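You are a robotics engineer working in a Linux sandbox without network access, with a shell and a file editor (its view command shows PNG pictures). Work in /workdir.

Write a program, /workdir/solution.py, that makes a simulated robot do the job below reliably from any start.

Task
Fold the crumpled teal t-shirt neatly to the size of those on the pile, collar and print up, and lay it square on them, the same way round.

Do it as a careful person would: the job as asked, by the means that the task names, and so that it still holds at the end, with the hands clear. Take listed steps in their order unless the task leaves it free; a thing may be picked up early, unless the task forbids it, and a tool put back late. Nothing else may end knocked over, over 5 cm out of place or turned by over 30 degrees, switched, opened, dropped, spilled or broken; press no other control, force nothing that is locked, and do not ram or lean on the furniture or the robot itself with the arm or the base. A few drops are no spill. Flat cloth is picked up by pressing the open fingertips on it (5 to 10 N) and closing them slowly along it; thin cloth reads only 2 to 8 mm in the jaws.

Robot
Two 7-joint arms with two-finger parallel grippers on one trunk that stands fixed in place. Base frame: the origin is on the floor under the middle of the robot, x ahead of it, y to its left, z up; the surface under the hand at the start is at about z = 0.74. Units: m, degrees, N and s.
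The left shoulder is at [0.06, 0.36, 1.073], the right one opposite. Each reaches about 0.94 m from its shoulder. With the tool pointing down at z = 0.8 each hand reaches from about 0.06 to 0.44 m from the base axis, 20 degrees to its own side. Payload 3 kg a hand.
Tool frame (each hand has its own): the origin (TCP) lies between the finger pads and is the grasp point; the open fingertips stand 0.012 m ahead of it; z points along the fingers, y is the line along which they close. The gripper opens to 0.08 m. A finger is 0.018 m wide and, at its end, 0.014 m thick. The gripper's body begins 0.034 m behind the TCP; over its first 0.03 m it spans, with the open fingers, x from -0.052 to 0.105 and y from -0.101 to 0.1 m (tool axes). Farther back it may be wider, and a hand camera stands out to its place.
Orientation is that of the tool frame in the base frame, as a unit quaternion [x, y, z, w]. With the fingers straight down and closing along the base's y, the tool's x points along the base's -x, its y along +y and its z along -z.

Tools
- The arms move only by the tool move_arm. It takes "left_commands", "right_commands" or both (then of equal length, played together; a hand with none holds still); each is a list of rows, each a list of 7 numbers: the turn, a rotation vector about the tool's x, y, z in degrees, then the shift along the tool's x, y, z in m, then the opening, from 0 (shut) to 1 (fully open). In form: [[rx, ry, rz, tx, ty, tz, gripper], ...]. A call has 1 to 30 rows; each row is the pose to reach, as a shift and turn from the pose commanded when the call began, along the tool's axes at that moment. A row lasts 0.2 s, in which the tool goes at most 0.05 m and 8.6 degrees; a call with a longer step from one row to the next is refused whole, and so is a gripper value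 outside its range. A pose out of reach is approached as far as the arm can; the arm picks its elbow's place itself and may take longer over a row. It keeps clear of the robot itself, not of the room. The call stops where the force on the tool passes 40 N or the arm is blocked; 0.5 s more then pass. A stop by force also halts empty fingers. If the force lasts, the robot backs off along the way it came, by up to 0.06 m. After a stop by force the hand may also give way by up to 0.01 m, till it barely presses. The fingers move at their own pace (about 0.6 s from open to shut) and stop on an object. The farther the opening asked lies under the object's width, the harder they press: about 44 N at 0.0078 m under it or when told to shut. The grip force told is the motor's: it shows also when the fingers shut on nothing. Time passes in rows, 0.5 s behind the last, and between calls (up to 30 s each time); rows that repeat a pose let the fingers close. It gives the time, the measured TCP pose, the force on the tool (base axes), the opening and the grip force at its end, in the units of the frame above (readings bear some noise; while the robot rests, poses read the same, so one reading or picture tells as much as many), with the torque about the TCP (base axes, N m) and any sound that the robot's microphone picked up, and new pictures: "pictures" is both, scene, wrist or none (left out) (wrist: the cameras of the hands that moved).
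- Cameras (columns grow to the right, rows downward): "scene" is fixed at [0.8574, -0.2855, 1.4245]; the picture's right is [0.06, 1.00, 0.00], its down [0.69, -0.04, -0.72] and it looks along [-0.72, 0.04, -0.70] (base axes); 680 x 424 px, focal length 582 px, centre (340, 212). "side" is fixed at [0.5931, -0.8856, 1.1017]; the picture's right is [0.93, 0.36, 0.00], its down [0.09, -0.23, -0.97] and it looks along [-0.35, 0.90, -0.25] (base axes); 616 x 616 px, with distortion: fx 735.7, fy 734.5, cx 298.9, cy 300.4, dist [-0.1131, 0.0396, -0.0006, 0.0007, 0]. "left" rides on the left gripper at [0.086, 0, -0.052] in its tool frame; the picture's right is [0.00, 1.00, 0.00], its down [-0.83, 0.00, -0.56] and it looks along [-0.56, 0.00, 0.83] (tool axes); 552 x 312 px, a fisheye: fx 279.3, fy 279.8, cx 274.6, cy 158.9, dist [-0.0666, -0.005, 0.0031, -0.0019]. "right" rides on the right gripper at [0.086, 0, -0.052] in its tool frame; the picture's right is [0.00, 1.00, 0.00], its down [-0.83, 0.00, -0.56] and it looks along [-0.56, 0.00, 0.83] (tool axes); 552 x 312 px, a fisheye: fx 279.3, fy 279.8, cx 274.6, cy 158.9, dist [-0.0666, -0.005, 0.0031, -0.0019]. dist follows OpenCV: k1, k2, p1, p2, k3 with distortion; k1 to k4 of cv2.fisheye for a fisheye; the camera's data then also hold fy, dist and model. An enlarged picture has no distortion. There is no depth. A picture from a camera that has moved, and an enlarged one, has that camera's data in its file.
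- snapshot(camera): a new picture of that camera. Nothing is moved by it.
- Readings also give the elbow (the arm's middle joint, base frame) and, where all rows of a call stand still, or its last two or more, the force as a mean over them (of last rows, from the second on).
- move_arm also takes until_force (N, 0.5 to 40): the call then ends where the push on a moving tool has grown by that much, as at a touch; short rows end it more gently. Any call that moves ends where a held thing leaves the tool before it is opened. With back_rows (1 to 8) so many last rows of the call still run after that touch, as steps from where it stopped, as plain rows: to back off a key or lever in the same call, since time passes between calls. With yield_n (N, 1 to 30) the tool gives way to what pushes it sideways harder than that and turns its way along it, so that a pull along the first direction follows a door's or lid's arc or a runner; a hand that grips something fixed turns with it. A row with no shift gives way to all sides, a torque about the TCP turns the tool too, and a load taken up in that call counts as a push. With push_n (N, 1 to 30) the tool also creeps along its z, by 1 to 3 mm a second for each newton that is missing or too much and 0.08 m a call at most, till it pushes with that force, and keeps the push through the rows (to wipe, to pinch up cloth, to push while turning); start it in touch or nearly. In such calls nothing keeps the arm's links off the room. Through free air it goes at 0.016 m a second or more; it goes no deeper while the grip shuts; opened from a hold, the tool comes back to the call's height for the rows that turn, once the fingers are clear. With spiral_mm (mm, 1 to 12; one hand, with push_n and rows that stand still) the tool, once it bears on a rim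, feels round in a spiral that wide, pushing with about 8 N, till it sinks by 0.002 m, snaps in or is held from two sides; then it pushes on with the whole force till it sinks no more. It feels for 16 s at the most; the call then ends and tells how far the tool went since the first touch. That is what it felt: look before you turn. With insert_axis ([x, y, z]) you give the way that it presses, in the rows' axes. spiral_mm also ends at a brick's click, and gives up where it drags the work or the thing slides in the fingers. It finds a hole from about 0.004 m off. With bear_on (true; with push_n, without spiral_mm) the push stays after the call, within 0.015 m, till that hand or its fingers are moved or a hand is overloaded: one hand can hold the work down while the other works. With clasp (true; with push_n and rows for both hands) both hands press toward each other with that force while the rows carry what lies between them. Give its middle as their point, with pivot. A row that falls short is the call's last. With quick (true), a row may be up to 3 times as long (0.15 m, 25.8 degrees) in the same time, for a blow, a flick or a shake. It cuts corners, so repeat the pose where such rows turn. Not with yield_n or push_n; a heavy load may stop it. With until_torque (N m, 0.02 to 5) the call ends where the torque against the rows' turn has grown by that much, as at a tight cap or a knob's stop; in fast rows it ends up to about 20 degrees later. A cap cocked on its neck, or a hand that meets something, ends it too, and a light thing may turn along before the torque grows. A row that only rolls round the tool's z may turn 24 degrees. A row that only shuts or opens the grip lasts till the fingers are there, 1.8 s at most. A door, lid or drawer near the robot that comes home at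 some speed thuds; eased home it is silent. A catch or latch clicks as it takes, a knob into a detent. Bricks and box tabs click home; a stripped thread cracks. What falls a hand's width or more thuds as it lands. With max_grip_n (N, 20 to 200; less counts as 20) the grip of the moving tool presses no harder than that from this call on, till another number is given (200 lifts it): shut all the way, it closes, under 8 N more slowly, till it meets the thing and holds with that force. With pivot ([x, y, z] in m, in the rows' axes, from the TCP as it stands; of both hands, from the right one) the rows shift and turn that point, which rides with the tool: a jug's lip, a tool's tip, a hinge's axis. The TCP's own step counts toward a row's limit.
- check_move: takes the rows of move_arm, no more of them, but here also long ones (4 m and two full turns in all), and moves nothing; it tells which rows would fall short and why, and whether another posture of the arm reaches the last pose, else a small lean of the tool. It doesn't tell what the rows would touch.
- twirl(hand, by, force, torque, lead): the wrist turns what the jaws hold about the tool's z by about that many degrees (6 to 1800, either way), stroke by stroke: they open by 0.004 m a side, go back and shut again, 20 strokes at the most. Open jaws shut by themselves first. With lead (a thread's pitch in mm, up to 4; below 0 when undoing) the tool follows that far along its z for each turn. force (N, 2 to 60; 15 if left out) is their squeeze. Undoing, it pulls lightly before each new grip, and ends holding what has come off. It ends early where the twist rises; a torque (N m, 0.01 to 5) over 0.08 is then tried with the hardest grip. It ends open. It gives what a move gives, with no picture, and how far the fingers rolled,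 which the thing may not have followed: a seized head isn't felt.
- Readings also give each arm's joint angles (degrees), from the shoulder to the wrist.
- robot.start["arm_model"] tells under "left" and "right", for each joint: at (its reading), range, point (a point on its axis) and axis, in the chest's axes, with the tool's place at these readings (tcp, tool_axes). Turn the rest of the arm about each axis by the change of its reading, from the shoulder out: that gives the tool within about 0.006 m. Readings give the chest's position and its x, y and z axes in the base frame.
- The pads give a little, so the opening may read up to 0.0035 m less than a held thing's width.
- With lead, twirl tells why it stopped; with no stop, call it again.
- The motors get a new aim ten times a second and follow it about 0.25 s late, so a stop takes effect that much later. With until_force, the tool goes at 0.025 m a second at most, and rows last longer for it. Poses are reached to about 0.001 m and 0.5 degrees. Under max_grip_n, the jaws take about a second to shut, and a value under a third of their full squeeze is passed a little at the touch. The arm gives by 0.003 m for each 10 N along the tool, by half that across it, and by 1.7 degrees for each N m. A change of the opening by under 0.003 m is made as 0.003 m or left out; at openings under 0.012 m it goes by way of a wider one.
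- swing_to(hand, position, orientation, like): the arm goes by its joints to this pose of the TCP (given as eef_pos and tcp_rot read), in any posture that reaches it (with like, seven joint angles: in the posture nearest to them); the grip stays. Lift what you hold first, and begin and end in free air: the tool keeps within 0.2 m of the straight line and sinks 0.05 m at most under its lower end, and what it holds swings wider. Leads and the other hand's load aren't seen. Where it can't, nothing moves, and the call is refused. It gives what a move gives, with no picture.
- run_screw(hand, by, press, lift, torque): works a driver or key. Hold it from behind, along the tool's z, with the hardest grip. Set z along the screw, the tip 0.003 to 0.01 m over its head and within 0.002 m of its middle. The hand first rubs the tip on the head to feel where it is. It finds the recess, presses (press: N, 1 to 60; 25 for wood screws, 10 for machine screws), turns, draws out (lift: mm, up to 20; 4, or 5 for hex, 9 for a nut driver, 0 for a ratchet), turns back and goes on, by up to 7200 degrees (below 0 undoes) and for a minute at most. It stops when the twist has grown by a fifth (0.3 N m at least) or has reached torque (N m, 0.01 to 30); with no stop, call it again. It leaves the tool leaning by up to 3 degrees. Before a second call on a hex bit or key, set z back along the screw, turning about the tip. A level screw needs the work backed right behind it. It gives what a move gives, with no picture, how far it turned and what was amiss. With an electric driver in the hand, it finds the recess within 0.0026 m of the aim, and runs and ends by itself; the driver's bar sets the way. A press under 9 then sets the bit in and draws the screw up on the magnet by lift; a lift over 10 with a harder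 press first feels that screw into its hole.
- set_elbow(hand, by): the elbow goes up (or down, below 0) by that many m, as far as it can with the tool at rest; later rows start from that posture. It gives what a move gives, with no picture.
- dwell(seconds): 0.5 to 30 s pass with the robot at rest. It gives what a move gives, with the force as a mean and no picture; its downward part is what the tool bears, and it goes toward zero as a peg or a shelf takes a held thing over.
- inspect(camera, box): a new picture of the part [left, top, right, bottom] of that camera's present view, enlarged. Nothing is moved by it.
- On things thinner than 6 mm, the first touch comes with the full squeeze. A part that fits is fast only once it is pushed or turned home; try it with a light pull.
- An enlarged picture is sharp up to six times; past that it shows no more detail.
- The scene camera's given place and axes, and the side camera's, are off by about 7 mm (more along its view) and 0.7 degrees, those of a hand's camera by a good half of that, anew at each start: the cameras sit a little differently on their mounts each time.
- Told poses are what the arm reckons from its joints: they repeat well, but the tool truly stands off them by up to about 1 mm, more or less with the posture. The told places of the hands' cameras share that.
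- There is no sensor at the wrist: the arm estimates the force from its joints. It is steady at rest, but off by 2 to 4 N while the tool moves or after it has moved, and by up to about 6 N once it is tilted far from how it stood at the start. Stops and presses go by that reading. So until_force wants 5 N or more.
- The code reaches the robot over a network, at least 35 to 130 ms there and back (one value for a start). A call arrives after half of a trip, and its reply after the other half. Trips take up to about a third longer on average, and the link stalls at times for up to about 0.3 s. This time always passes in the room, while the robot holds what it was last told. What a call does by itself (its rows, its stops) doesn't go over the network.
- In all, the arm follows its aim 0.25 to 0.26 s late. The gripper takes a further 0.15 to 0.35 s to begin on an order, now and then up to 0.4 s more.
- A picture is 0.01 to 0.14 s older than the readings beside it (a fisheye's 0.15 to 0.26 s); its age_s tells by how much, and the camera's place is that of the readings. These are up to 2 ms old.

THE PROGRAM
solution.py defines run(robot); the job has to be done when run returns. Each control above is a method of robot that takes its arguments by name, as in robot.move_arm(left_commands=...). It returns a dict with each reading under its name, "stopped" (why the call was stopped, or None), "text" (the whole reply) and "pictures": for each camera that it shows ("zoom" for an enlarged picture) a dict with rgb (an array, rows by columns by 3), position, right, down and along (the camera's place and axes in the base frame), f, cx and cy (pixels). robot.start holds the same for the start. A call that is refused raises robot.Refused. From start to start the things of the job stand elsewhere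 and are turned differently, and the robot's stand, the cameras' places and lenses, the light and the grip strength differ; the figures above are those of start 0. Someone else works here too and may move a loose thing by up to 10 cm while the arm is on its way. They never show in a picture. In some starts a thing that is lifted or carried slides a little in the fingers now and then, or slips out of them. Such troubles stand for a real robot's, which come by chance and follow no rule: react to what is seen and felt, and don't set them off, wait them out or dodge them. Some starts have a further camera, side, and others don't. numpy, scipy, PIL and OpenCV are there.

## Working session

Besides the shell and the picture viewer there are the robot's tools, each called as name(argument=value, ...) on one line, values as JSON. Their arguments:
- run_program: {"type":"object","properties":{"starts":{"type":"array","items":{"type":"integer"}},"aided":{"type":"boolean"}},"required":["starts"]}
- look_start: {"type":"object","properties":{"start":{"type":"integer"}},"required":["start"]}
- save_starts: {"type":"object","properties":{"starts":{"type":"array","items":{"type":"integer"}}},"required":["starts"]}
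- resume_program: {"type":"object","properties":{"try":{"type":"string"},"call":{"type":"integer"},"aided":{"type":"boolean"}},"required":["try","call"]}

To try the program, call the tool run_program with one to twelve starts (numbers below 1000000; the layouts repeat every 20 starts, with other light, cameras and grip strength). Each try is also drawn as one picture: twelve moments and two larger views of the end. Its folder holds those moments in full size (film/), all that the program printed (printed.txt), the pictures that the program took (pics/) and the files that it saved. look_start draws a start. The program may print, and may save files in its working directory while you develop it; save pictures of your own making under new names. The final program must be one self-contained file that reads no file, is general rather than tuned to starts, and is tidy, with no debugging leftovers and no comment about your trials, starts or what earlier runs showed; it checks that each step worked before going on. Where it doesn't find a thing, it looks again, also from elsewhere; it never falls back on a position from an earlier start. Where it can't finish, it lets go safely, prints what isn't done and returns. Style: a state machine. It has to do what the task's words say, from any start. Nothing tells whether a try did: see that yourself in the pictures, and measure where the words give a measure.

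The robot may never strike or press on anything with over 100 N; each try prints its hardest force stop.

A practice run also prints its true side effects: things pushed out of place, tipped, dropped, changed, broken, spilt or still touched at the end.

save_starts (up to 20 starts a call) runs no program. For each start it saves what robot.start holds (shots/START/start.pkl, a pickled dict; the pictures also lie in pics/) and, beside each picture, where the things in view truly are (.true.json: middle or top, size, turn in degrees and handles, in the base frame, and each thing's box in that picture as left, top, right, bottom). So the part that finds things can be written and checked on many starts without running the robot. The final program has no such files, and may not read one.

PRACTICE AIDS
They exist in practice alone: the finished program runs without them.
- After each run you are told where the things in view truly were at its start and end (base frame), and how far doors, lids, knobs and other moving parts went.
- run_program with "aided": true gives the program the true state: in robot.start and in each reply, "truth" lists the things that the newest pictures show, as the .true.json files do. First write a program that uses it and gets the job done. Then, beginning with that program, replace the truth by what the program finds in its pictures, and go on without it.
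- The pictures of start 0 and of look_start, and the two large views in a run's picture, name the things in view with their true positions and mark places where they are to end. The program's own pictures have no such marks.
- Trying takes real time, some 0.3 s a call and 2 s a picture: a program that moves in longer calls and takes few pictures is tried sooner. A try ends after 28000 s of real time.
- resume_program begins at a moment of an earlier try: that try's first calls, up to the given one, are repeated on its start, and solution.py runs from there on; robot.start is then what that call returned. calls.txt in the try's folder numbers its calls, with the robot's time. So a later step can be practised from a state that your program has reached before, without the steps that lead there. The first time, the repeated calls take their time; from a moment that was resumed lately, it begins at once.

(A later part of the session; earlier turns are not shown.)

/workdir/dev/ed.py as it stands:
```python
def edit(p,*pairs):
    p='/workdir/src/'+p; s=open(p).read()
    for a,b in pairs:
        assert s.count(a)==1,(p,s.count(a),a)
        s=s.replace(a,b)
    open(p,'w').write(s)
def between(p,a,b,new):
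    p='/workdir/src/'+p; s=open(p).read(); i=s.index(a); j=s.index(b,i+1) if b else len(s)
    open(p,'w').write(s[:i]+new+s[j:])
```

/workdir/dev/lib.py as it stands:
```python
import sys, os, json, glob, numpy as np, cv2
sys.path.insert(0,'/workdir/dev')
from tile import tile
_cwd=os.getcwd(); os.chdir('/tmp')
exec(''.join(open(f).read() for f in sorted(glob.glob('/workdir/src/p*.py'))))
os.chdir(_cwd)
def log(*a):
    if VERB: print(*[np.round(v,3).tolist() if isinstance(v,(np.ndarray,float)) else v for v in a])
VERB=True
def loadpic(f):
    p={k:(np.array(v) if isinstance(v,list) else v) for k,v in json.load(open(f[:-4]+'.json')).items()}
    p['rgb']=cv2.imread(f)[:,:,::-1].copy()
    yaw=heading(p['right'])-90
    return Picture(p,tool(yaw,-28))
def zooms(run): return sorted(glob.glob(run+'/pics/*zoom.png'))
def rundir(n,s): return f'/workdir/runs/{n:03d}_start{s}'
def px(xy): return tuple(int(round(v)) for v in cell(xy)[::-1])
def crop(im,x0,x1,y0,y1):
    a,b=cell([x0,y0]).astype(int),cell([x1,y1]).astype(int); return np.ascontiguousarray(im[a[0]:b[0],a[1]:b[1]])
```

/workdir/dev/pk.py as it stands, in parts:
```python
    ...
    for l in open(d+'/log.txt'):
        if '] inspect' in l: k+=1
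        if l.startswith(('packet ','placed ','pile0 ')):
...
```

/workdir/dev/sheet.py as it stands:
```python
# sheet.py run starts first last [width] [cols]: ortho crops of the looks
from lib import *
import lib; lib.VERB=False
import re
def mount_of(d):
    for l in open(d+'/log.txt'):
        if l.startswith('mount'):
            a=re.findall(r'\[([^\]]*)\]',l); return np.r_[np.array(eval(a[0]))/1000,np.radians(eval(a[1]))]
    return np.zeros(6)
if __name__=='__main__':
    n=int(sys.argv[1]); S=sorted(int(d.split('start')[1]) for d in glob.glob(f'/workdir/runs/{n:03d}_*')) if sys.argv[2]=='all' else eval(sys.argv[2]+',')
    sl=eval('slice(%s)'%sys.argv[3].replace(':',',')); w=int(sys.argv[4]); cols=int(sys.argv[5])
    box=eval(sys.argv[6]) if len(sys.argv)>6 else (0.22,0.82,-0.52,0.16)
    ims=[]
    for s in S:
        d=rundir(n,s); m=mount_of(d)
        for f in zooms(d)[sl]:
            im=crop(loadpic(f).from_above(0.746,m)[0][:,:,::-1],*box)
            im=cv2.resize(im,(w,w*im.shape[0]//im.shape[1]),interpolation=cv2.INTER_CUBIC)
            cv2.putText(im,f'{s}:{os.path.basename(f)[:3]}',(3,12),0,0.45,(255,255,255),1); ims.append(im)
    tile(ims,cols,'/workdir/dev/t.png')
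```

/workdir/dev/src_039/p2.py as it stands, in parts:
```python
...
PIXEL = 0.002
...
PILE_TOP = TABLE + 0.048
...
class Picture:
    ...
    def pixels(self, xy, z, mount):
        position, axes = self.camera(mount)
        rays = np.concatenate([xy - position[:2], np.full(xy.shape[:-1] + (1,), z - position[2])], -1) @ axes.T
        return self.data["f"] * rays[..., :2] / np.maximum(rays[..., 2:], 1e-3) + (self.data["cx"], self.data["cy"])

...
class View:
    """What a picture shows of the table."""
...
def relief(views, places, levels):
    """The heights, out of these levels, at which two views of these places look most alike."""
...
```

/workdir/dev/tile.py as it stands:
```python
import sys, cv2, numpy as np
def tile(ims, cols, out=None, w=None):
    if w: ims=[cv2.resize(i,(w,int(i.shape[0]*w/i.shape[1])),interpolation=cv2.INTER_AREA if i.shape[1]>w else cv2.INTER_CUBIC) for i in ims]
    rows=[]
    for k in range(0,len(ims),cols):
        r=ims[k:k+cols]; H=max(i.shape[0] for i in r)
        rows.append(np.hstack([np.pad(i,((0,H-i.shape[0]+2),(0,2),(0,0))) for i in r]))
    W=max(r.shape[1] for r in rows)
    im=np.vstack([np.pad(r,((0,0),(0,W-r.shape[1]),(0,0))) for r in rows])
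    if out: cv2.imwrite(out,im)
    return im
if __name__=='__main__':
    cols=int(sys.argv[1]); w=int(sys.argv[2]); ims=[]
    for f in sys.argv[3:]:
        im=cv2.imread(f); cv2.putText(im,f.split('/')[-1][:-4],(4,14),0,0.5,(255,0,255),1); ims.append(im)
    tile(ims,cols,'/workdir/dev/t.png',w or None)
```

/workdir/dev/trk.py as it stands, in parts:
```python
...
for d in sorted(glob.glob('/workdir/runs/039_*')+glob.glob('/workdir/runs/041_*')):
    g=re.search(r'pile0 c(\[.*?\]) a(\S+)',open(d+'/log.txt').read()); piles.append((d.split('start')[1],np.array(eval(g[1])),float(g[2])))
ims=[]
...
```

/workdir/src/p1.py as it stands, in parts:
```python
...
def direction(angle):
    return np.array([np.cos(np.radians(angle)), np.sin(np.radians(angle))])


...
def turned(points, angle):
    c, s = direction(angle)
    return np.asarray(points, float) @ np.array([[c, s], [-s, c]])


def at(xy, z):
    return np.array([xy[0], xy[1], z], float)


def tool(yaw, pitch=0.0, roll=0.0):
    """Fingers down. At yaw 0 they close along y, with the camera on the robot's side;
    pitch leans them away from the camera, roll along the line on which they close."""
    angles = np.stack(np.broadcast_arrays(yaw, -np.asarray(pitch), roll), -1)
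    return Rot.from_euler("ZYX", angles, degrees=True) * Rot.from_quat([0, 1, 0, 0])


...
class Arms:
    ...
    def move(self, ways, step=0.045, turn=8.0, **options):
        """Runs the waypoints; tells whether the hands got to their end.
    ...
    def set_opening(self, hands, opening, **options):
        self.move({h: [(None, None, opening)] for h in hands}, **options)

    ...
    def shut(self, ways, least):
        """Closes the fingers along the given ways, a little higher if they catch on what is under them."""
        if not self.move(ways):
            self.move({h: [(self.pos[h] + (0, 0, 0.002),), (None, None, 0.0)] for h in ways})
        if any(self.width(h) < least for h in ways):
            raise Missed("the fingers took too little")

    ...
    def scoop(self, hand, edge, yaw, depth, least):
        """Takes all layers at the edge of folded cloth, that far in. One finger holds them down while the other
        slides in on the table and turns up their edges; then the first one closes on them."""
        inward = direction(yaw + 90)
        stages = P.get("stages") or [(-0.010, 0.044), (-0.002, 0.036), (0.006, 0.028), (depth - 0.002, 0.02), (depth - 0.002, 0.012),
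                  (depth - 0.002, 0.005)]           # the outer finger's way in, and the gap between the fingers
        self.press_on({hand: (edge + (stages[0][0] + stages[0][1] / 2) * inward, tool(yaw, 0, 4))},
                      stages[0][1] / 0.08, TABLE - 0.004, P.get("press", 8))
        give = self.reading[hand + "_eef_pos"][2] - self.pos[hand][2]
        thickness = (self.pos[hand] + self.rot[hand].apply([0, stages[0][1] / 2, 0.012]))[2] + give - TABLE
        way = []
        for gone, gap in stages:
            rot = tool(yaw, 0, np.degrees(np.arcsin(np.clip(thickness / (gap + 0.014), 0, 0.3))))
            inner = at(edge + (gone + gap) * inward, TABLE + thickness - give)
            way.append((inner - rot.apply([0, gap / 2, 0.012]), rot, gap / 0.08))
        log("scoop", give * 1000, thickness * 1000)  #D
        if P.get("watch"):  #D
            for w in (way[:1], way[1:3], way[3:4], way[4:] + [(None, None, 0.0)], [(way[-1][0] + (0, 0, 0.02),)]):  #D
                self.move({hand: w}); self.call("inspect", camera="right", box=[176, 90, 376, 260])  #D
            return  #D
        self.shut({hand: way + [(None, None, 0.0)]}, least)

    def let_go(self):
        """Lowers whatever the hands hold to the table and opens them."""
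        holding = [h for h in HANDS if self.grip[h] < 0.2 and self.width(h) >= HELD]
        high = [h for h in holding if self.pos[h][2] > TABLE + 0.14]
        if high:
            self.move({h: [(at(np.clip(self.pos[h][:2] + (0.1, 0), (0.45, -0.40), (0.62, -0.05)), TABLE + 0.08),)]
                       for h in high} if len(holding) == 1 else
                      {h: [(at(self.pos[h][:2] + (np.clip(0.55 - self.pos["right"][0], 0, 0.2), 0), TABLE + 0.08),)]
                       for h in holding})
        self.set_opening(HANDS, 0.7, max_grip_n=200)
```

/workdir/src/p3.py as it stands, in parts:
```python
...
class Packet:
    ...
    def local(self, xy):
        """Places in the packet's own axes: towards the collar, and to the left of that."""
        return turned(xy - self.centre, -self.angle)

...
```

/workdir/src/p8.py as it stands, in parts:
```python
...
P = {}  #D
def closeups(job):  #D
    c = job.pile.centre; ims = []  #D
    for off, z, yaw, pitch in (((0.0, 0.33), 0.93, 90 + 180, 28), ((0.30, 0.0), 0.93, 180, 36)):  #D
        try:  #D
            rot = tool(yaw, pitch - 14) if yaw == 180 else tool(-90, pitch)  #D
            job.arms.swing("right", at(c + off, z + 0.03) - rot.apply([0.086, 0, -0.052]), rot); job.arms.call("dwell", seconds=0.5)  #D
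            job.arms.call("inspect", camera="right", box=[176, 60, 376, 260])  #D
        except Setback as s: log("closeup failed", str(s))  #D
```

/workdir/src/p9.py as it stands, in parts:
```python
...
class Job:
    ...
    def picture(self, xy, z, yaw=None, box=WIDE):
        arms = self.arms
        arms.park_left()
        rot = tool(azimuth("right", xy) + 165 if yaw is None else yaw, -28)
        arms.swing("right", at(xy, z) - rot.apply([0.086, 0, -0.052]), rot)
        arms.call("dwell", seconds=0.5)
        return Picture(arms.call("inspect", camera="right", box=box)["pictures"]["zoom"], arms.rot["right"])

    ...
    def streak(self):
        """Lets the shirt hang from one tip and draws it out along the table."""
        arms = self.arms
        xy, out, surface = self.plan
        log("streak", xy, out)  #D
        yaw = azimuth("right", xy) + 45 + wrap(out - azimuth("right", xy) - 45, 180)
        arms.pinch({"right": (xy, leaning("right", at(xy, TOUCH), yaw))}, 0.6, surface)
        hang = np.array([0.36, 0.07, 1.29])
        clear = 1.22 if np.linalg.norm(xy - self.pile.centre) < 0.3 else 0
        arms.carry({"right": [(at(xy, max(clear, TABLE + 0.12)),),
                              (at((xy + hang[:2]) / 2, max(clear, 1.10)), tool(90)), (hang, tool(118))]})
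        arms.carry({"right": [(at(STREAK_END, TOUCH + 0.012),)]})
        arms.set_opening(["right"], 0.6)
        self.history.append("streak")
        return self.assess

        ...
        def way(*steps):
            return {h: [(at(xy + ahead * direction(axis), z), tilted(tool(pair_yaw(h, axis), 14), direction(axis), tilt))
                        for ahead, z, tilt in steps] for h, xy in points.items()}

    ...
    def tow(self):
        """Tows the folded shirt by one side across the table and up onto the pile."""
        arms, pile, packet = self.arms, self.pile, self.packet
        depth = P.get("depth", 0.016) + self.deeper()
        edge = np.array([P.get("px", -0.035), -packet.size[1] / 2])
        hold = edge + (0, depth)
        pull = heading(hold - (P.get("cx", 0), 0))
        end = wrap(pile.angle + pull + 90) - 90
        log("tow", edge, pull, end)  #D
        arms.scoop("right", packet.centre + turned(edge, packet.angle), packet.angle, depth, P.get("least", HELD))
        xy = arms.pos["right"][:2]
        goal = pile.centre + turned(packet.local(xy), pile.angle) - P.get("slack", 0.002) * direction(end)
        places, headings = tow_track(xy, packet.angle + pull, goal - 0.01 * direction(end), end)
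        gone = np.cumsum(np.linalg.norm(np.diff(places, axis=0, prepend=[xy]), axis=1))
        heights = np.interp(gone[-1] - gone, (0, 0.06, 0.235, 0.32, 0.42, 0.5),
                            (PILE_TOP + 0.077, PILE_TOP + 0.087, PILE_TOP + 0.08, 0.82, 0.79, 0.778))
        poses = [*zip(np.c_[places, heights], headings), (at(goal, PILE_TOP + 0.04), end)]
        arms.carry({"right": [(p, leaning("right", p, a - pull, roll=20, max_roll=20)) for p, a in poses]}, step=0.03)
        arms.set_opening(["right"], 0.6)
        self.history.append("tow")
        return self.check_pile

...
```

View /workdir/dev/t.png

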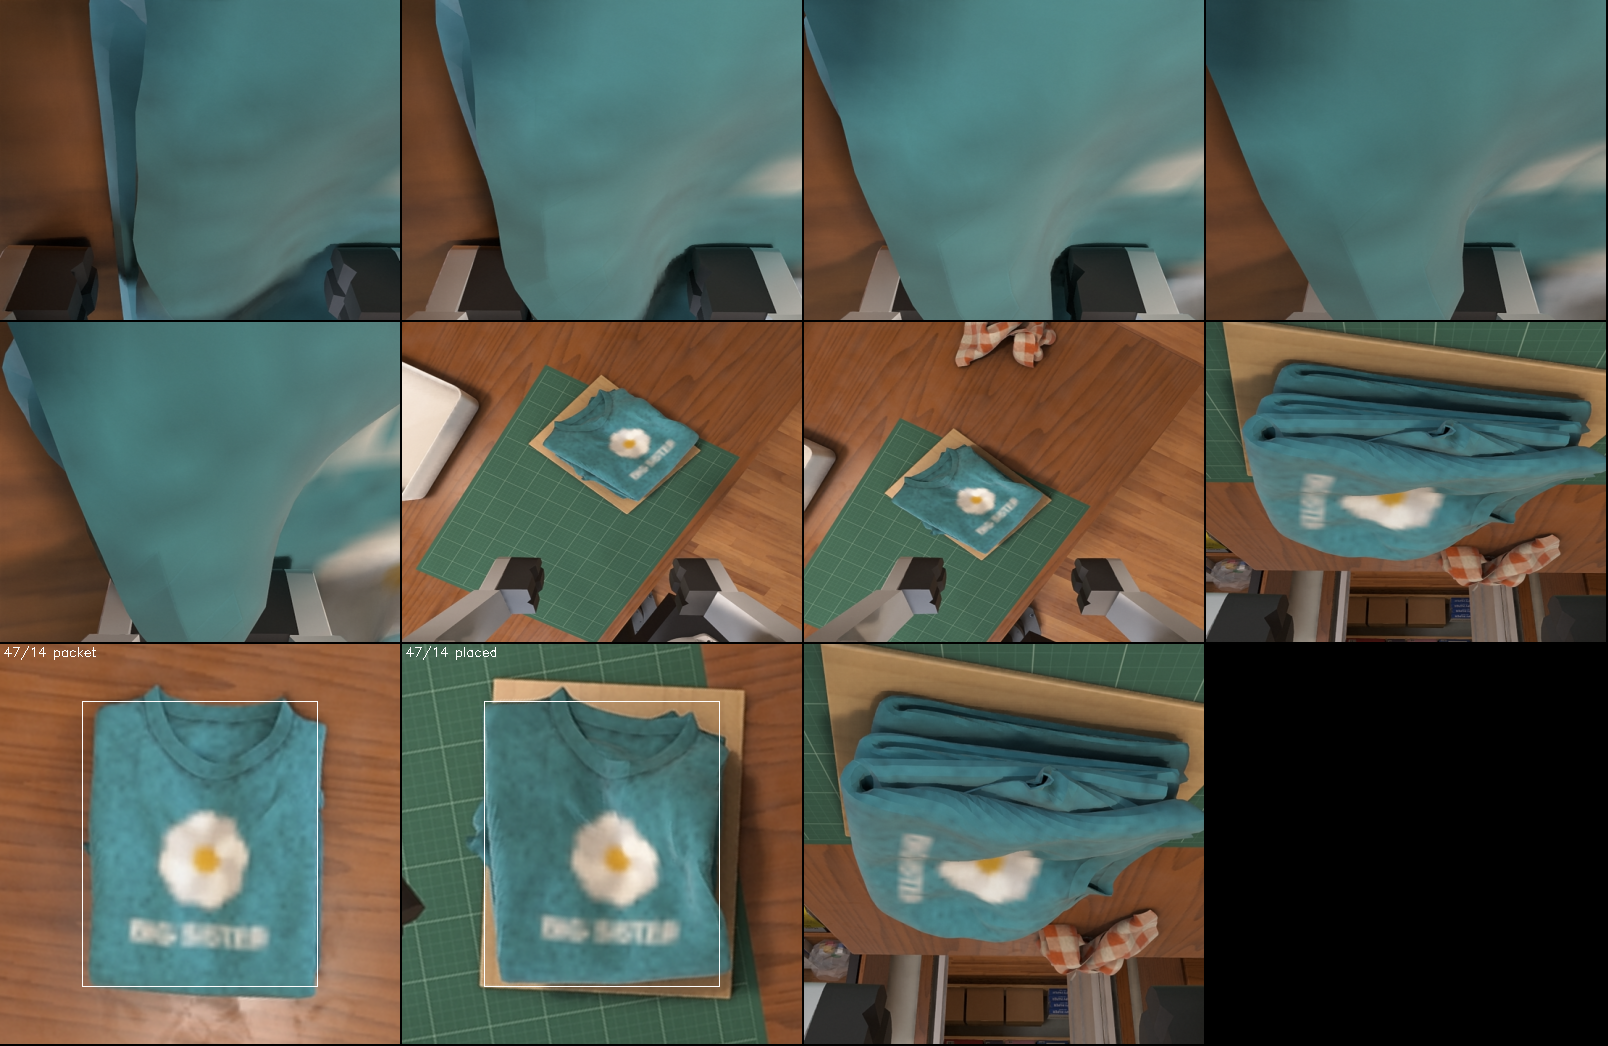

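```bash
cd /workdir/dev; cat > hm.py <<'E'
# hm.py run/start,... [w cols]: stereo height maps of placed heaps
from lib import *
import lib; lib.VERB=False
from sheet import mount_of
import re
def pose(l):
    g=re.search(r'c(\[.*?\]) a(\S+)',l); return np.array(eval(g[1])),float(g[2])
def heaps(d):
    m=mount_of(d); Z=zooms(d); k=-1; out=[]; T=None
    for l in open(d+'/log.txt'):
        if '] inspect' in l: k+=1
        if l.startswith('truth {'): T=json.loads(l[6:])
        if l.startswith('pile '): pile=pose(l); pv=[View(loadpic(f),m,0.6) for f in Z[k-4:k-2]]
        if l.startswith('placed '): out.append(([View(loadpic(f),m,0.6) for f in Z[k-1:k+1]],pv,pile,T))
    return out
def dirs(spec):
    for a in spec.split(','):
        n,_,s=a.partition('/')
        yield from sorted(glob.glob(f'/workdir/runs/{int(n):03d}_start{s or "*"}'),key=lambda d:int(d.split('start')[1]))
if __name__=='__main__':
  w=int(sys.argv[2]); ims=[]
  st=np.arange(-0.14,0.14,PIXEL); local=np.stack(np.meshgrid(-st,-st,indexing='ij'),-1)
  for d in dirs(sys.argv[1]):
    for V,PV,(c,a),T in heaps(d):
        g=c+turned(local,a); h=relief(V,g,np.arange(0.74,0.86,0.002)); h0=relief(PV,g,np.arange(0.74,0.86,0.002))
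        im=cv2.remap(V[0].picture.data['rgb'][:,:,::-1],V[0].picture.pixels(g,0.81,V[0].mount).astype(np.float32),None,cv2.INTER_CUBIC)
        col=cv2.applyColorMap(np.clip((h-np.median(h0[40:100,45:95])+0.01)/0.07*255,0,255).astype(np.uint8),cv2.COLORMAP_JET)
        for i in (im,col):
            i=cv2.resize(i,(w,w)); k=w/0.28; cv2.rectangle(i,(int(w/2-k*0.088),int(w/2-k*0.107)),(int(w/2+k*0.088),int(w/2+k*0.107)),(255,255,255),1)
            cv2.putText(i,os.path.basename(d).replace('_start','/')+f" {T['top_z'] if T else ''}",(3,12),0,0.42,(255,255,255),1); ims.append(i)
  tile(ims,int(sys.argv[3]),'/workdir/dev/t.png')
E
python3 hm.py 47,43,41/10,41/11,41/13,41/18,41/28,39/0,39/6,39/15 200 8
```

```text
(no output)
```

View /workdir/dev/t.png

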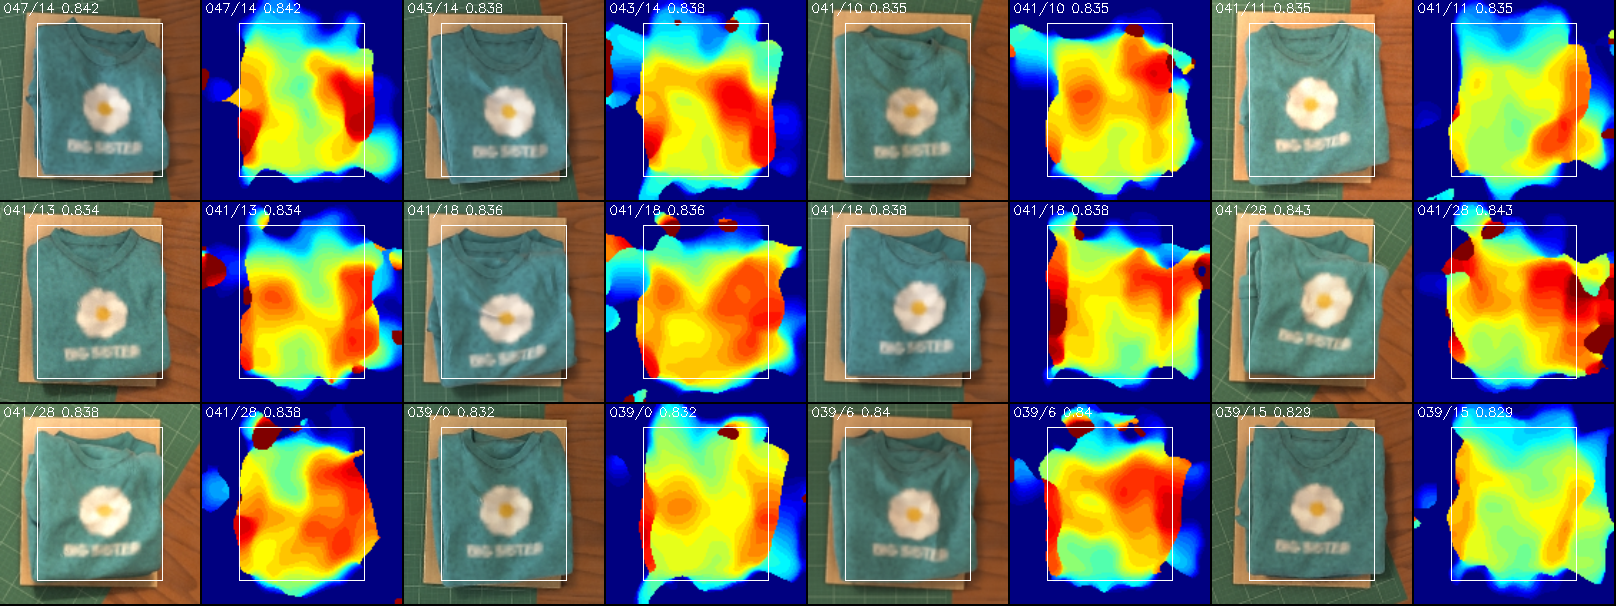

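```bash
cd /workdir/dev; python3 - <<'E'
from ed import *
between('p1.py','        if P.get("watch"):','    def let_go','''        self.move({hand: way[:1]})
        self.move({hand: way[1:4]})
        self.shut({hand: way[4:] + [(None, None, 0.0)]}, least)

''')
edit('p9.py',('''        arms.set_opening(["right"], 0.6)
        self.history.append("tow")''','''        out = direction(pile.angle - 90)
        low = PILE_TOP + P.get("low", 0.032)
        arms.move({"right": [(at(goal + 0.012 * out, PILE_TOP + 0.04), None, 0.4), (None,)]})
        arms.move({"right": [(at(goal + s * out, z),) for s, z in ((0.008, low), (P.get("stroke", 0.04), low), (0.05, PILE_TOP + 0.08))]}, step=0.012)
        self.history.append("tow")'''))
edit('p8.py',("((0.30, 0.0), 0.93, 180, 36)","((-0.24, -0.05), 0.88, 0, 36)"),("tool(yaw, pitch - 14) if yaw == 180","tool(yaw, pitch - 14) if yaw == 0"))
E
python3 mk.py 41:14:185 -- 'P.update(accept=1)' 'STOP=lambda j,n: n in("return_tub","recover")'
```

```text
41:14:185 move_arm 382.3 check_packet
```

resume_program(try="041_start14", call=185, aided=true)

```text
start 14: the program ran to its end; ended at 461 s after 42 calls; force stops 0; side effects: none; picture: runs/048_start14/film.png
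truly, at the start (base frame, m): teal t-shirt middle [0.453, -0.391, 0.772], its own corners (two of the hem, then the upper outer ends) [[0.374, -0.395, 0.741], [0.446, -0.386, 0.741], [0.503, -0.489, 0.741], [0.398, -0.314, 0.741]], the middle of its top edge [0.537, -0.413, 0.745], 20% lying open; washing tub middle [0.622, -0.07, 0.775], turned -12.0 degrees
truly, at the end (base frame, m): teal t-shirt middle [0.473, -0.794, 0.803], its own corners (two of the hem, then the upper outer ends) [[0.564, -0.778, 0.794], [0.523, -0.853, 0.798], [0.485, -0.839, 0.801], [0.508, -0.688, 0.792]], the middle of its top edge [0.586, -0.828, 0.789], 28% lying open; folded t-shirt middle [0.489, -0.799, 0.777], turned -101.0 degrees; folded t-shirt middle [0.499, -0.801, 0.756], turned -104.0 degrees; pile board middle [0.495, -0.795, 0.743], turned -102.0 degrees; checked napkin middle [0.609, -1.183, 0.76], its own corners [[0.537, -1.134, 0.741], [0.579, -1.243, 0.741], [0.577, -1.219, 0.778], [0.665, -1.062, 0.743]], 22% lying open
```

```bash
cd /workdir/dev; cat > stack.py <<'E'
import cv2,numpy as np
a,b=cv2.imread('t1.png'),cv2.imread('t.png'); w=max(a.shape[1],b.shape[1]); p=lambda i:np.pad(i,((0,0),(0,w-i.shape[1]),(0,0))); cv2.imwrite('t.png',np.vstack([p(a),p(b)]))
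E
python3 fin.py 48 400 4; cp t.png t1.png; python3 hm.py 47,48 250 6; python3 stack.py; grep -A22 "^tow" ../runs/048*/log.txt | grep -v -e inspect -e truth| cut -c1-120 | head -16
```

```text
48/14 c[0.539, -0.09] a-173.1 0.229x0.170 fill0.92 print[-0.029, -0.001] b4 h0.759,0.765 
   before mid[-14, 0] neck[109, -11] hem[[69, 13], [51, -51]] corners[[92, -95], [104, 85], [-111, 89], [-115, -86]] top0.779 
   after  mid[-14, -1] neck[103, -12] hem[[72, 32], [46, -49]] corners[[-101, -100], [78, -94], [98, 88], [-113, 75]] top0.836 pile [3, -3] [3, -3]
tow [-0.035, -0.085] -116.843 -127.914
   [203] swing_to 2s t=407.7  r:[0.565, -0.014, 0.91] F[3, -1, -1] w28.1
   [204] move_arm 2s t=409.1  r:[0.566, -0.013, 0.783] F[2, 0, 0] w43.9
   [205] move_arm 6s t=410.3  r:[0.565, -0.012, 0.763] F[1, 0, 1] w44.2
   [206] move_arm 6s t=411.1  r:[0.566, -0.012, 0.761] F[1, 0, 9] w44.2
scoop 5.306 10.364
   [207] move_arm 5s t=411.9  r:[0.566, -0.01, 0.759] F[1, -1, 12] w43.9
   [208] move_arm 7s t=413.1  r:[0.567, -0.016, 0.76] F[2, 9, 9] w19.1
   [209] move_arm 38s t=419.6  r:[0.566, -0.013, 0.759] F[2, 0, 6] w7.6
   [210] move_arm 39s t=426.4  r:[0.633, -0.361, 0.778] F[1, 0, 0] w6.9
   [211] move_arm 42s t=433.1  r:[0.442, -0.854, 0.846] F[0, 2, -2] w6.9
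   [212] move_arm 5s t=434.0  r:[0.439, -0.858, 0.829] F[2, 1, -2] w6.9
   [213] move_arm 6s t=435.0  r:[0.437, -0.869, 0.828] F[2, 1, -3] w31.7
   [214] move_arm 11s t=437.4  r:[0.43, -0.906, 0.868] F[1, 1, -2] w31.7
== check_pile
   [215] move_arm 1s t=438.2  r:[0.429, -0.907, 0.91] F[0, 1, -2] w31.7
```

View /workdir/dev/t.png

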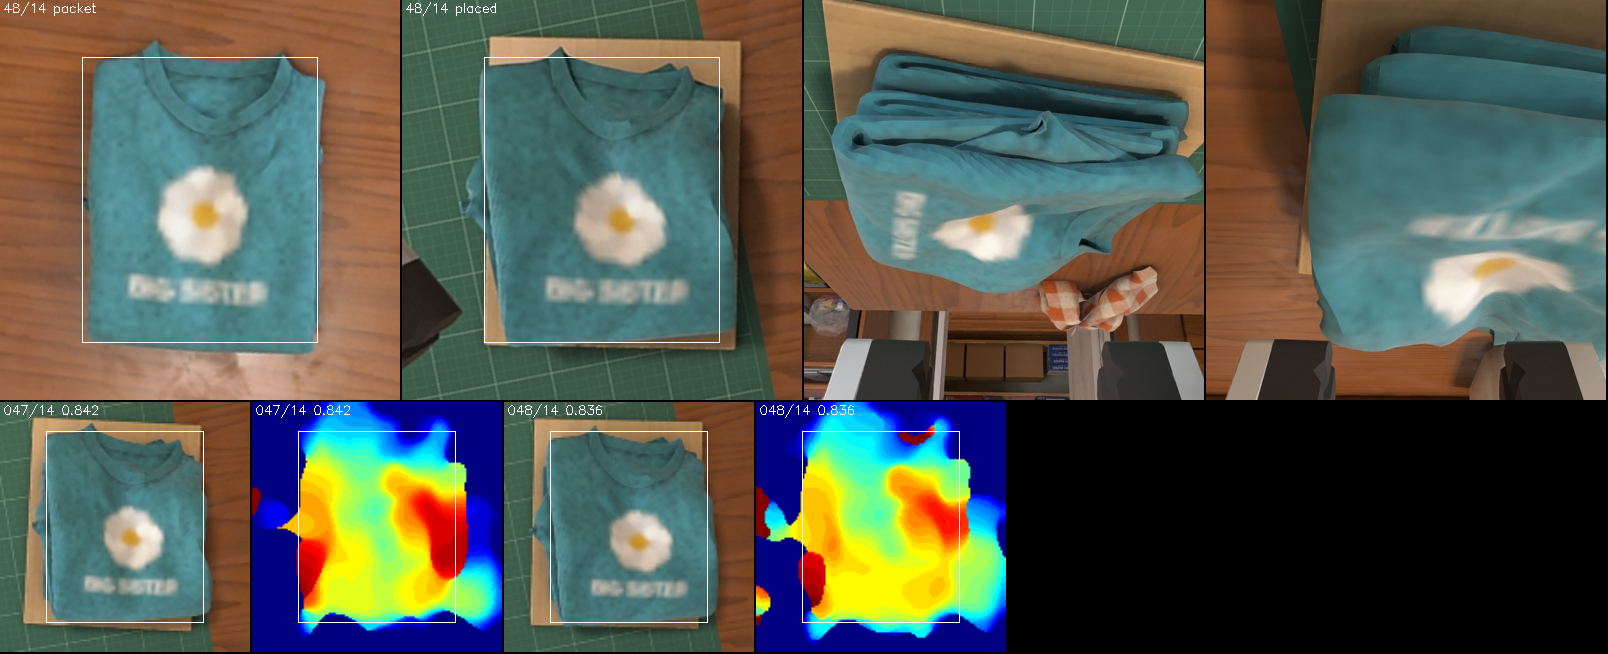

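```bash
cd /workdir/dev; python3 - <<'E'
from ed import *
edit('p9.py',('''turned(packet.local(xy), pile.angle) - P.get("slack", 0.002) * direction(end)''','''turned(packet.local(xy) + (0.005, 0.004), pile.angle)'''),
('P.get("stroke", 0.04)','P.get("stroke", 0.035)'))
E
python3 mk.py -- 'STOP=lambda j,n: j.arms.n>640'; rm -rf src_049; cp -r ../src src_049
```

```text
(no output)
```

run_program(starts=[23,26,48,35,59,41,22,32,25,29,24,47], aided=true)

```text
start 23: the program ran to its end; ended at 879 s after 449 calls; force stops 0; side effects: none; picture: runs/049_start23/film.png
truly, at the start (base frame, m): teal t-shirt middle [0.497, -0.359, 0.772], its own corners (two of the hem, then the upper outer ends) [[0.576, -0.354, 0.741], [0.504, -0.363, 0.741], [0.448, -0.261, 0.741], [0.552, -0.436, 0.741]], the middle of its top edge [0.413, -0.337, 0.745], 20% lying open; washing tub middle [0.667, -0.022, 0.775], turned 6.0 degrees; folded t-shirt middle [0.472, -0.759, 0.777], turned -114.0 degrees; folded t-shirt middle [0.481, -0.754, 0.756], turned -116.0 degrees; pile board middle [0.478, -0.757, 0.743], turned -115.0 degrees
truly, at the end (base frame, m): teal t-shirt middle [0.468, -0.763, 0.802], its own corners (two of the hem, then the upper outer ends) [[0.559, -0.769, 0.795], [0.512, -0.846, 0.792], [0.501, -0.747, 0.793], [0.513, -0.675, 0.795]], the middle of its top edge [0.563, -0.81, 0.789], 29% lying open; washing tub middle [0.682, -0.022, 0.775], turned 6.0 degrees
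Done.

start 26: the program ran to its end; ended at 465 s after 244 calls; force stops 0; side effects: none; picture: runs/049_start26/film.png
truly, at the start (base frame, m): teal t-shirt middle [0.547, -0.409, 0.772], its own corners (two of the hem, then the upper outer ends) [[0.626, -0.404, 0.741], [0.554, -0.413, 0.741], [0.498, -0.311, 0.741], [0.602, -0.486, 0.741]], the middle of its top edge [0.463, -0.387, 0.745], 20% lying open; washing tub middle [0.744, -0.051, 0.775], turned -9.0 degrees
truly, at the end (base frame, m): teal t-shirt middle [0.588, -0.824, 0.804], its own corners (two of the hem, then the upper outer ends) [[0.631, -0.762, 0.814], [0.628, -0.899, 0.822], [0.605, -0.874, 0.808], [0.606, -0.774, 0.8]], the middle of its top edge [0.694, -0.819, 0.789], 27% lying open; washing tub middle [0.744, -0.049, 0.775], turned -9.0 degrees
Done.

start 48: the program ran to its end; ended at 1274 s after 645 calls; force stops 9, the hardest at 47 N; side effects: none; picture: runs/049_start48/film.png
truly, at the start (base frame, m): teal t-shirt middle [0.453, -0.291, 0.772], its own corners (two of the hem, then the upper outer ends) [[0.374, -0.295, 0.741], [0.446, -0.286, 0.741], [0.503, -0.389, 0.741], [0.398, -0.214, 0.741]], the middle of its top edge [0.537, -0.313, 0.745], 20% lying open; folded t-shirt middle [0.477, -0.704, 0.777], turned -58.0 degrees; folded t-shirt middle [0.483, -0.699, 0.756], turned -61.0 degrees; pile board middle [0.479, -0.698, 0.743], turned -60.0 degrees; washing tub middle [0.613, 0.027, 0.775], turned -6.0 degrees
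truly, at the end (base frame, m): teal t-shirt middle [0.594, -0.185, 0.746], its own corners (two of the hem, then the upper outer ends) [[0.373, -0.029, 0.751], [0.382, -0.334, 0.742], [0.683, -0.368, 0.748], [0.675, 0.045, 0.753]], the middle of its top edge [0.798, -0.181, 0.747], 93% lying open; washing tub middle [0.911, -0.619, 0.775], turned -90.0 degrees

start 35: the program ran to its end; ended at 1203 s after 610 calls; force stops 10, the hardest at 53 N; side effects: none; picture: runs/049_start35/film.png
truly, at the start (base frame, m): teal t-shirt middle [0.447, -0.309, 0.772], its own corners (two of the hem, then the upper outer ends) [[0.526, -0.304, 0.741], [0.454, -0.313, 0.741], [0.398, -0.211, 0.741], [0.502, -0.386, 0.741]], the middle of its top edge [0.363, -0.287, 0.745], 20% lying open; washing tub middle [0.606, 0.033, 0.775], turned -4.0 degrees; folded t-shirt middle [0.461, -0.7, 0.777], turned -111.0 degrees; folded t-shirt middle [0.47, -0.697, 0.756], turned -114.0 degrees
truly, at the end (base frame, m): teal t-shirt middle [0.447, -0.699, 0.802], its own corners (two of the hem, then the upper outer ends) [[0.546, -0.708, 0.797], [0.489, -0.779, 0.802], [0.427, -0.759, 0.798], [0.453, -0.629, 0.805]], the middle of its top edge [0.548, -0.736, 0.789], 27% lying open; washing tub middle [0.607, 0.035, 0.775], turned -4.0 degrees
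Done.

start 59: the program ran to its end; ended at 1288 s after 642 calls; force stops 0; side effects: none; picture: runs/049_start59/film.png
truly, at the start (base frame, m): teal t-shirt middle [0.503, -0.441, 0.772], its own corners (two of the hem, then the upper outer ends) [[0.424, -0.445, 0.741], [0.496, -0.436, 0.741], [0.553, -0.539, 0.741], [0.448, -0.364, 0.741]], the middle of its top edge [0.587, -0.463, 0.745], 20% lying open; washing tub middle [0.672, -0.119, 0.775], turned 9.0 degrees; folded t-shirt middle [0.508, -0.881, 0.777], turned -87.0 degrees; folded t-shirt middle [0.519, -0.875, 0.756], turned -90.0 degrees; pile board middle [0.513, -0.876, 0.743], turned -88.0 degrees
truly, at the end (base frame, m): teal t-shirt middle [0.518, -0.237, 0.753], its own corners (two of the hem, then the upper outer ends) [[0.493, -0.168, 0.761], [0.381, -0.078, 0.743], [0.437, -0.06, 0.758], [0.639, -0.474, 0.772]], the middle of its top edge [0.562, -0.235, 0.762], 38% lying open

start 41: the program ran to its end; ended at 616 s after 314 calls; force stops 8, the hardest at 52 N; side effects: none; picture: runs/049_start41/film.png
truly, at the start (base frame, m): teal t-shirt middle [0.447, -0.359, 0.772], its own corners (two of the hem, then the upper outer ends) [[0.526, -0.354, 0.741], [0.454, -0.363, 0.741], [0.398, -0.261, 0.741], [0.502, -0.436, 0.741]], the middle of its top edge [0.363, -0.337, 0.745], 20% lying open; washing tub middle [0.61, -0.013, 0.775], turned -6.0 degrees; folded t-shirt middle [0.416, -0.768, 0.777], turned -86.0 degrees; folded t-shirt middle [0.428, -0.761, 0.756], turned -88.0 degrees; pile board middle [0.421, -0.763, 0.743], turned -87.0 degrees
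truly, at the end (base frame, m): teal t-shirt middle [0.412, -0.772, 0.804], its own corners (two of the hem, then the upper outer ends) [[0.498, -0.747, 0.801], [0.488, -0.814, 0.795], [0.424, -0.831, 0.803], [0.429, -0.726, 0.798]], the middle of its top edge [0.514, -0.755, 0.79], 25% lying open; washing tub middle [0.609, -0.012, 0.775], turned -6.0 degrees
Done.

start 22: the program ran to its end; ended at 562 s after 289 calls; force stops 6, the hardest at 48 N; side effects: none; picture: runs/049_start22/film.png
truly, at the start (base frame, m): teal t-shirt middle [0.447, -0.259, 0.772], its own corners (two of the hem, then the upper outer ends) [[0.526, -0.254, 0.741], [0.454, -0.263, 0.741], [0.398, -0.161, 0.741], [0.502, -0.336, 0.741]], the middle of its top edge [0.363, -0.237, 0.745], 20% lying open; washing tub middle [0.636, 0.079, 0.775], turned -14.0 degrees; folded t-shirt middle [0.463, -0.678, 0.777], turned -91.0 degrees; folded t-shirt middle [0.473, -0.676, 0.756], turned -93.0 degrees; pile board middle [0.468, -0.673, 0.743], turned -92.0 degrees
truly, at the end (base frame, m): teal t-shirt middle [0.45, -0.685, 0.803], its own corners (two of the hem, then the upper outer ends) [[0.535, -0.65, 0.801], [0.522, -0.737, 0.792], [0.483, -0.653, 0.808], [0.446, -0.659, 0.807]], the middle of its top edge [0.563, -0.681, 0.789], 27% lying open; washing tub middle [0.644, 0.081, 0.775], turned -14.0 degrees
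Done.

start 32: the program ran to its end; ended at 661 s after 336 calls; force stops 0; side effects: none; picture: runs/049_start32/film.png
truly, at the start (base frame, m): teal t-shirt middle [0.503, -0.391, 0.772], its own corners (two of the hem, then the upper outer ends) [[0.424, -0.395, 0.741], [0.496, -0.386, 0.741], [0.553, -0.489, 0.741], [0.448, -0.314, 0.741]], the middle of its top edge [0.587, -0.413, 0.745], 20% lying open; washing tub middle [0.651, -0.058, 0.775], turned -6.0 degrees; folded t-shirt middle [0.443, -0.833, 0.777], turned -83.0 degrees; folded t-shirt middle [0.454, -0.824, 0.756], turned -86.0 degrees; pile board middle [0.447, -0.828, 0.743], turned -84.0 degrees
truly, at the end (base frame, m): teal t-shirt middle [0.437, -0.835, 0.803], its own corners (two of the hem, then the upper outer ends) [[0.517, -0.798, 0.803], [0.504, -0.88, 0.789], [0.445, -0.876, 0.809], [0.433, -0.775, 0.796]], the middle of its top edge [0.545, -0.822, 0.789], 26% lying open; washing tub middle [0.651, -0.057, 0.775], turned -6.0 degrees
Done.

start 25: the program ran to its end; ended at 1106 s after 580 calls; force stops 0; side effects: none; picture: runs/049_start25/film.png
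truly, at the start (base frame, m): teal t-shirt middle [0.497, -0.409, 0.772], its own corners (two of the hem, then the upper outer ends) [[0.576, -0.404, 0.741], [0.504, -0.413, 0.741], [0.448, -0.311, 0.741], [0.552, -0.486, 0.741]], the middle of its top edge [0.413, -0.387, 0.745], 20% lying open; folded t-shirt middle [0.554, -0.811, 0.777], turned -90.0 degrees; folded t-shirt middle [0.564, -0.808, 0.756], turned -92.0 degrees; pile board middle [0.559, -0.806, 0.743], turned -91.0 degrees
truly, at the end (base frame, m): teal t-shirt middle [0.546, -0.818, 0.803], its own corners (two of the hem, then the upper outer ends) [[0.628, -0.784, 0.803], [0.621, -0.855, 0.792], [0.551, -0.883, 0.803], [0.55, -0.753, 0.797]], the middle of its top edge [0.653, -0.821, 0.789], 27% lying open; washing tub middle [0.712, -0.055, 0.775], turned 11.0 degrees
Done.

start 29: the program ran to its end; ended at 1053 s after 545 calls; force stops 10, the hardest at 52 N; side effects: none; picture: runs/049_start29/film.png
truly, at the start (base frame, m): teal t-shirt middle [0.447, -0.309, 0.772], its own corners (two of the hem, then the upper outer ends) [[0.526, -0.304, 0.741], [0.454, -0.313, 0.741], [0.398, -0.211, 0.741], [0.502, -0.386, 0.741]], the middle of its top edge [0.363, -0.287, 0.745], 20% lying open; washing tub middle [0.616, 0.018, 0.775], turned 17.0 degrees; folded t-shirt middle [0.502, -0.736, 0.777], turned -67.0 degrees; folded t-shirt middle [0.509, -0.729, 0.756], turned -69.0 degrees; pile board middle [0.505, -0.73, 0.743], turned -68.0 degrees
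truly, at the end (base frame, m): teal t-shirt middle [0.507, -0.738, 0.801], its own corners (two of the hem, then the upper outer ends) [[0.573, -0.681, 0.794], [0.594, -0.75, 0.793], [0.541, -0.804, 0.797], [0.5, -0.683, 0.796]], the middle of its top edge [0.614, -0.7, 0.784], 29% lying open; washing tub middle [0.619, 0.019, 0.775], turned 17.0 degrees
Done.

start 24: the program ran to its end; ended at 1315 s after 647 calls; force stops 11, the hardest at 57 N; side effects: child tee is still touched; picture: runs/049_start24/film.png
truly, at the start (base frame, m): teal t-shirt middle [0.447, -0.359, 0.772], its own corners (two of the hem, then the upper outer ends) [[0.526, -0.354, 0.741], [0.454, -0.363, 0.741], [0.398, -0.261, 0.741], [0.502, -0.436, 0.741]], the middle of its top edge [0.363, -0.337, 0.745], 20% lying open; washing tub middle [0.626, -0.029, 0.775], turned 18.0 degrees; folded t-shirt middle [0.473, -0.751, 0.777], turned -96.0 degrees; folded t-shirt middle [0.483, -0.754, 0.756], turned -99.0 degrees; pile board middle [0.478, -0.747, 0.743], turned -97.0 degrees
truly, at the end (base frame, m): teal t-shirt middle [0.548, -0.29, 0.753], its own corners (two of the hem, then the upper outer ends) [[0.531, -0.287, 0.758], [0.672, -0.459, 0.753], [0.511, -0.267, 0.741], [0.393, -0.148, 0.747]], the middle of its top edge [0.515, -0.139, 0.756], 42% lying open; washing tub middle [0.911, -0.62, 0.775], turned -90.0 degrees; folded t-shirt middle [0.483, -0.754, 0.756], turned -99.0 degrees; pile board middle [0.478, -0.747, 0.743], turned -97.0 degrees; folded t-shirt middle [0.473, -0.751, 0.777], turned -96.0 degrees

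start 47: the program ran to its end; ended at 388 s after 202 calls; force stops 0; side effects: none; picture: runs/049_start47/film.png
truly, at the start (base frame, m): teal t-shirt middle [0.497, -0.309, 0.772], its own corners (two of the hem, then the upper outer ends) [[0.576, -0.304, 0.741], [0.504, -0.313, 0.741], [0.448, -0.211, 0.741], [0.552, -0.386, 0.741]], the middle of its top edge [0.413, -0.287, 0.745], 20% lying open; washing tub middle [0.652, 0.052, 0.775], turned -9.0 degrees
truly, at the end (base frame, m): teal t-shirt middle [0.517, -0.702, 0.802], its own corners (two of the hem, then the upper outer ends) [[0.579, -0.653, 0.799], [0.591, -0.748, 0.798], [0.513, -0.737, 0.797], [0.531, -0.644, 0.796]], the middle of its top edge [0.63, -0.685, 0.789], 28% lying open; washing tub middle [0.661, 0.055, 0.775], turned -10.0 degrees
Done.
```

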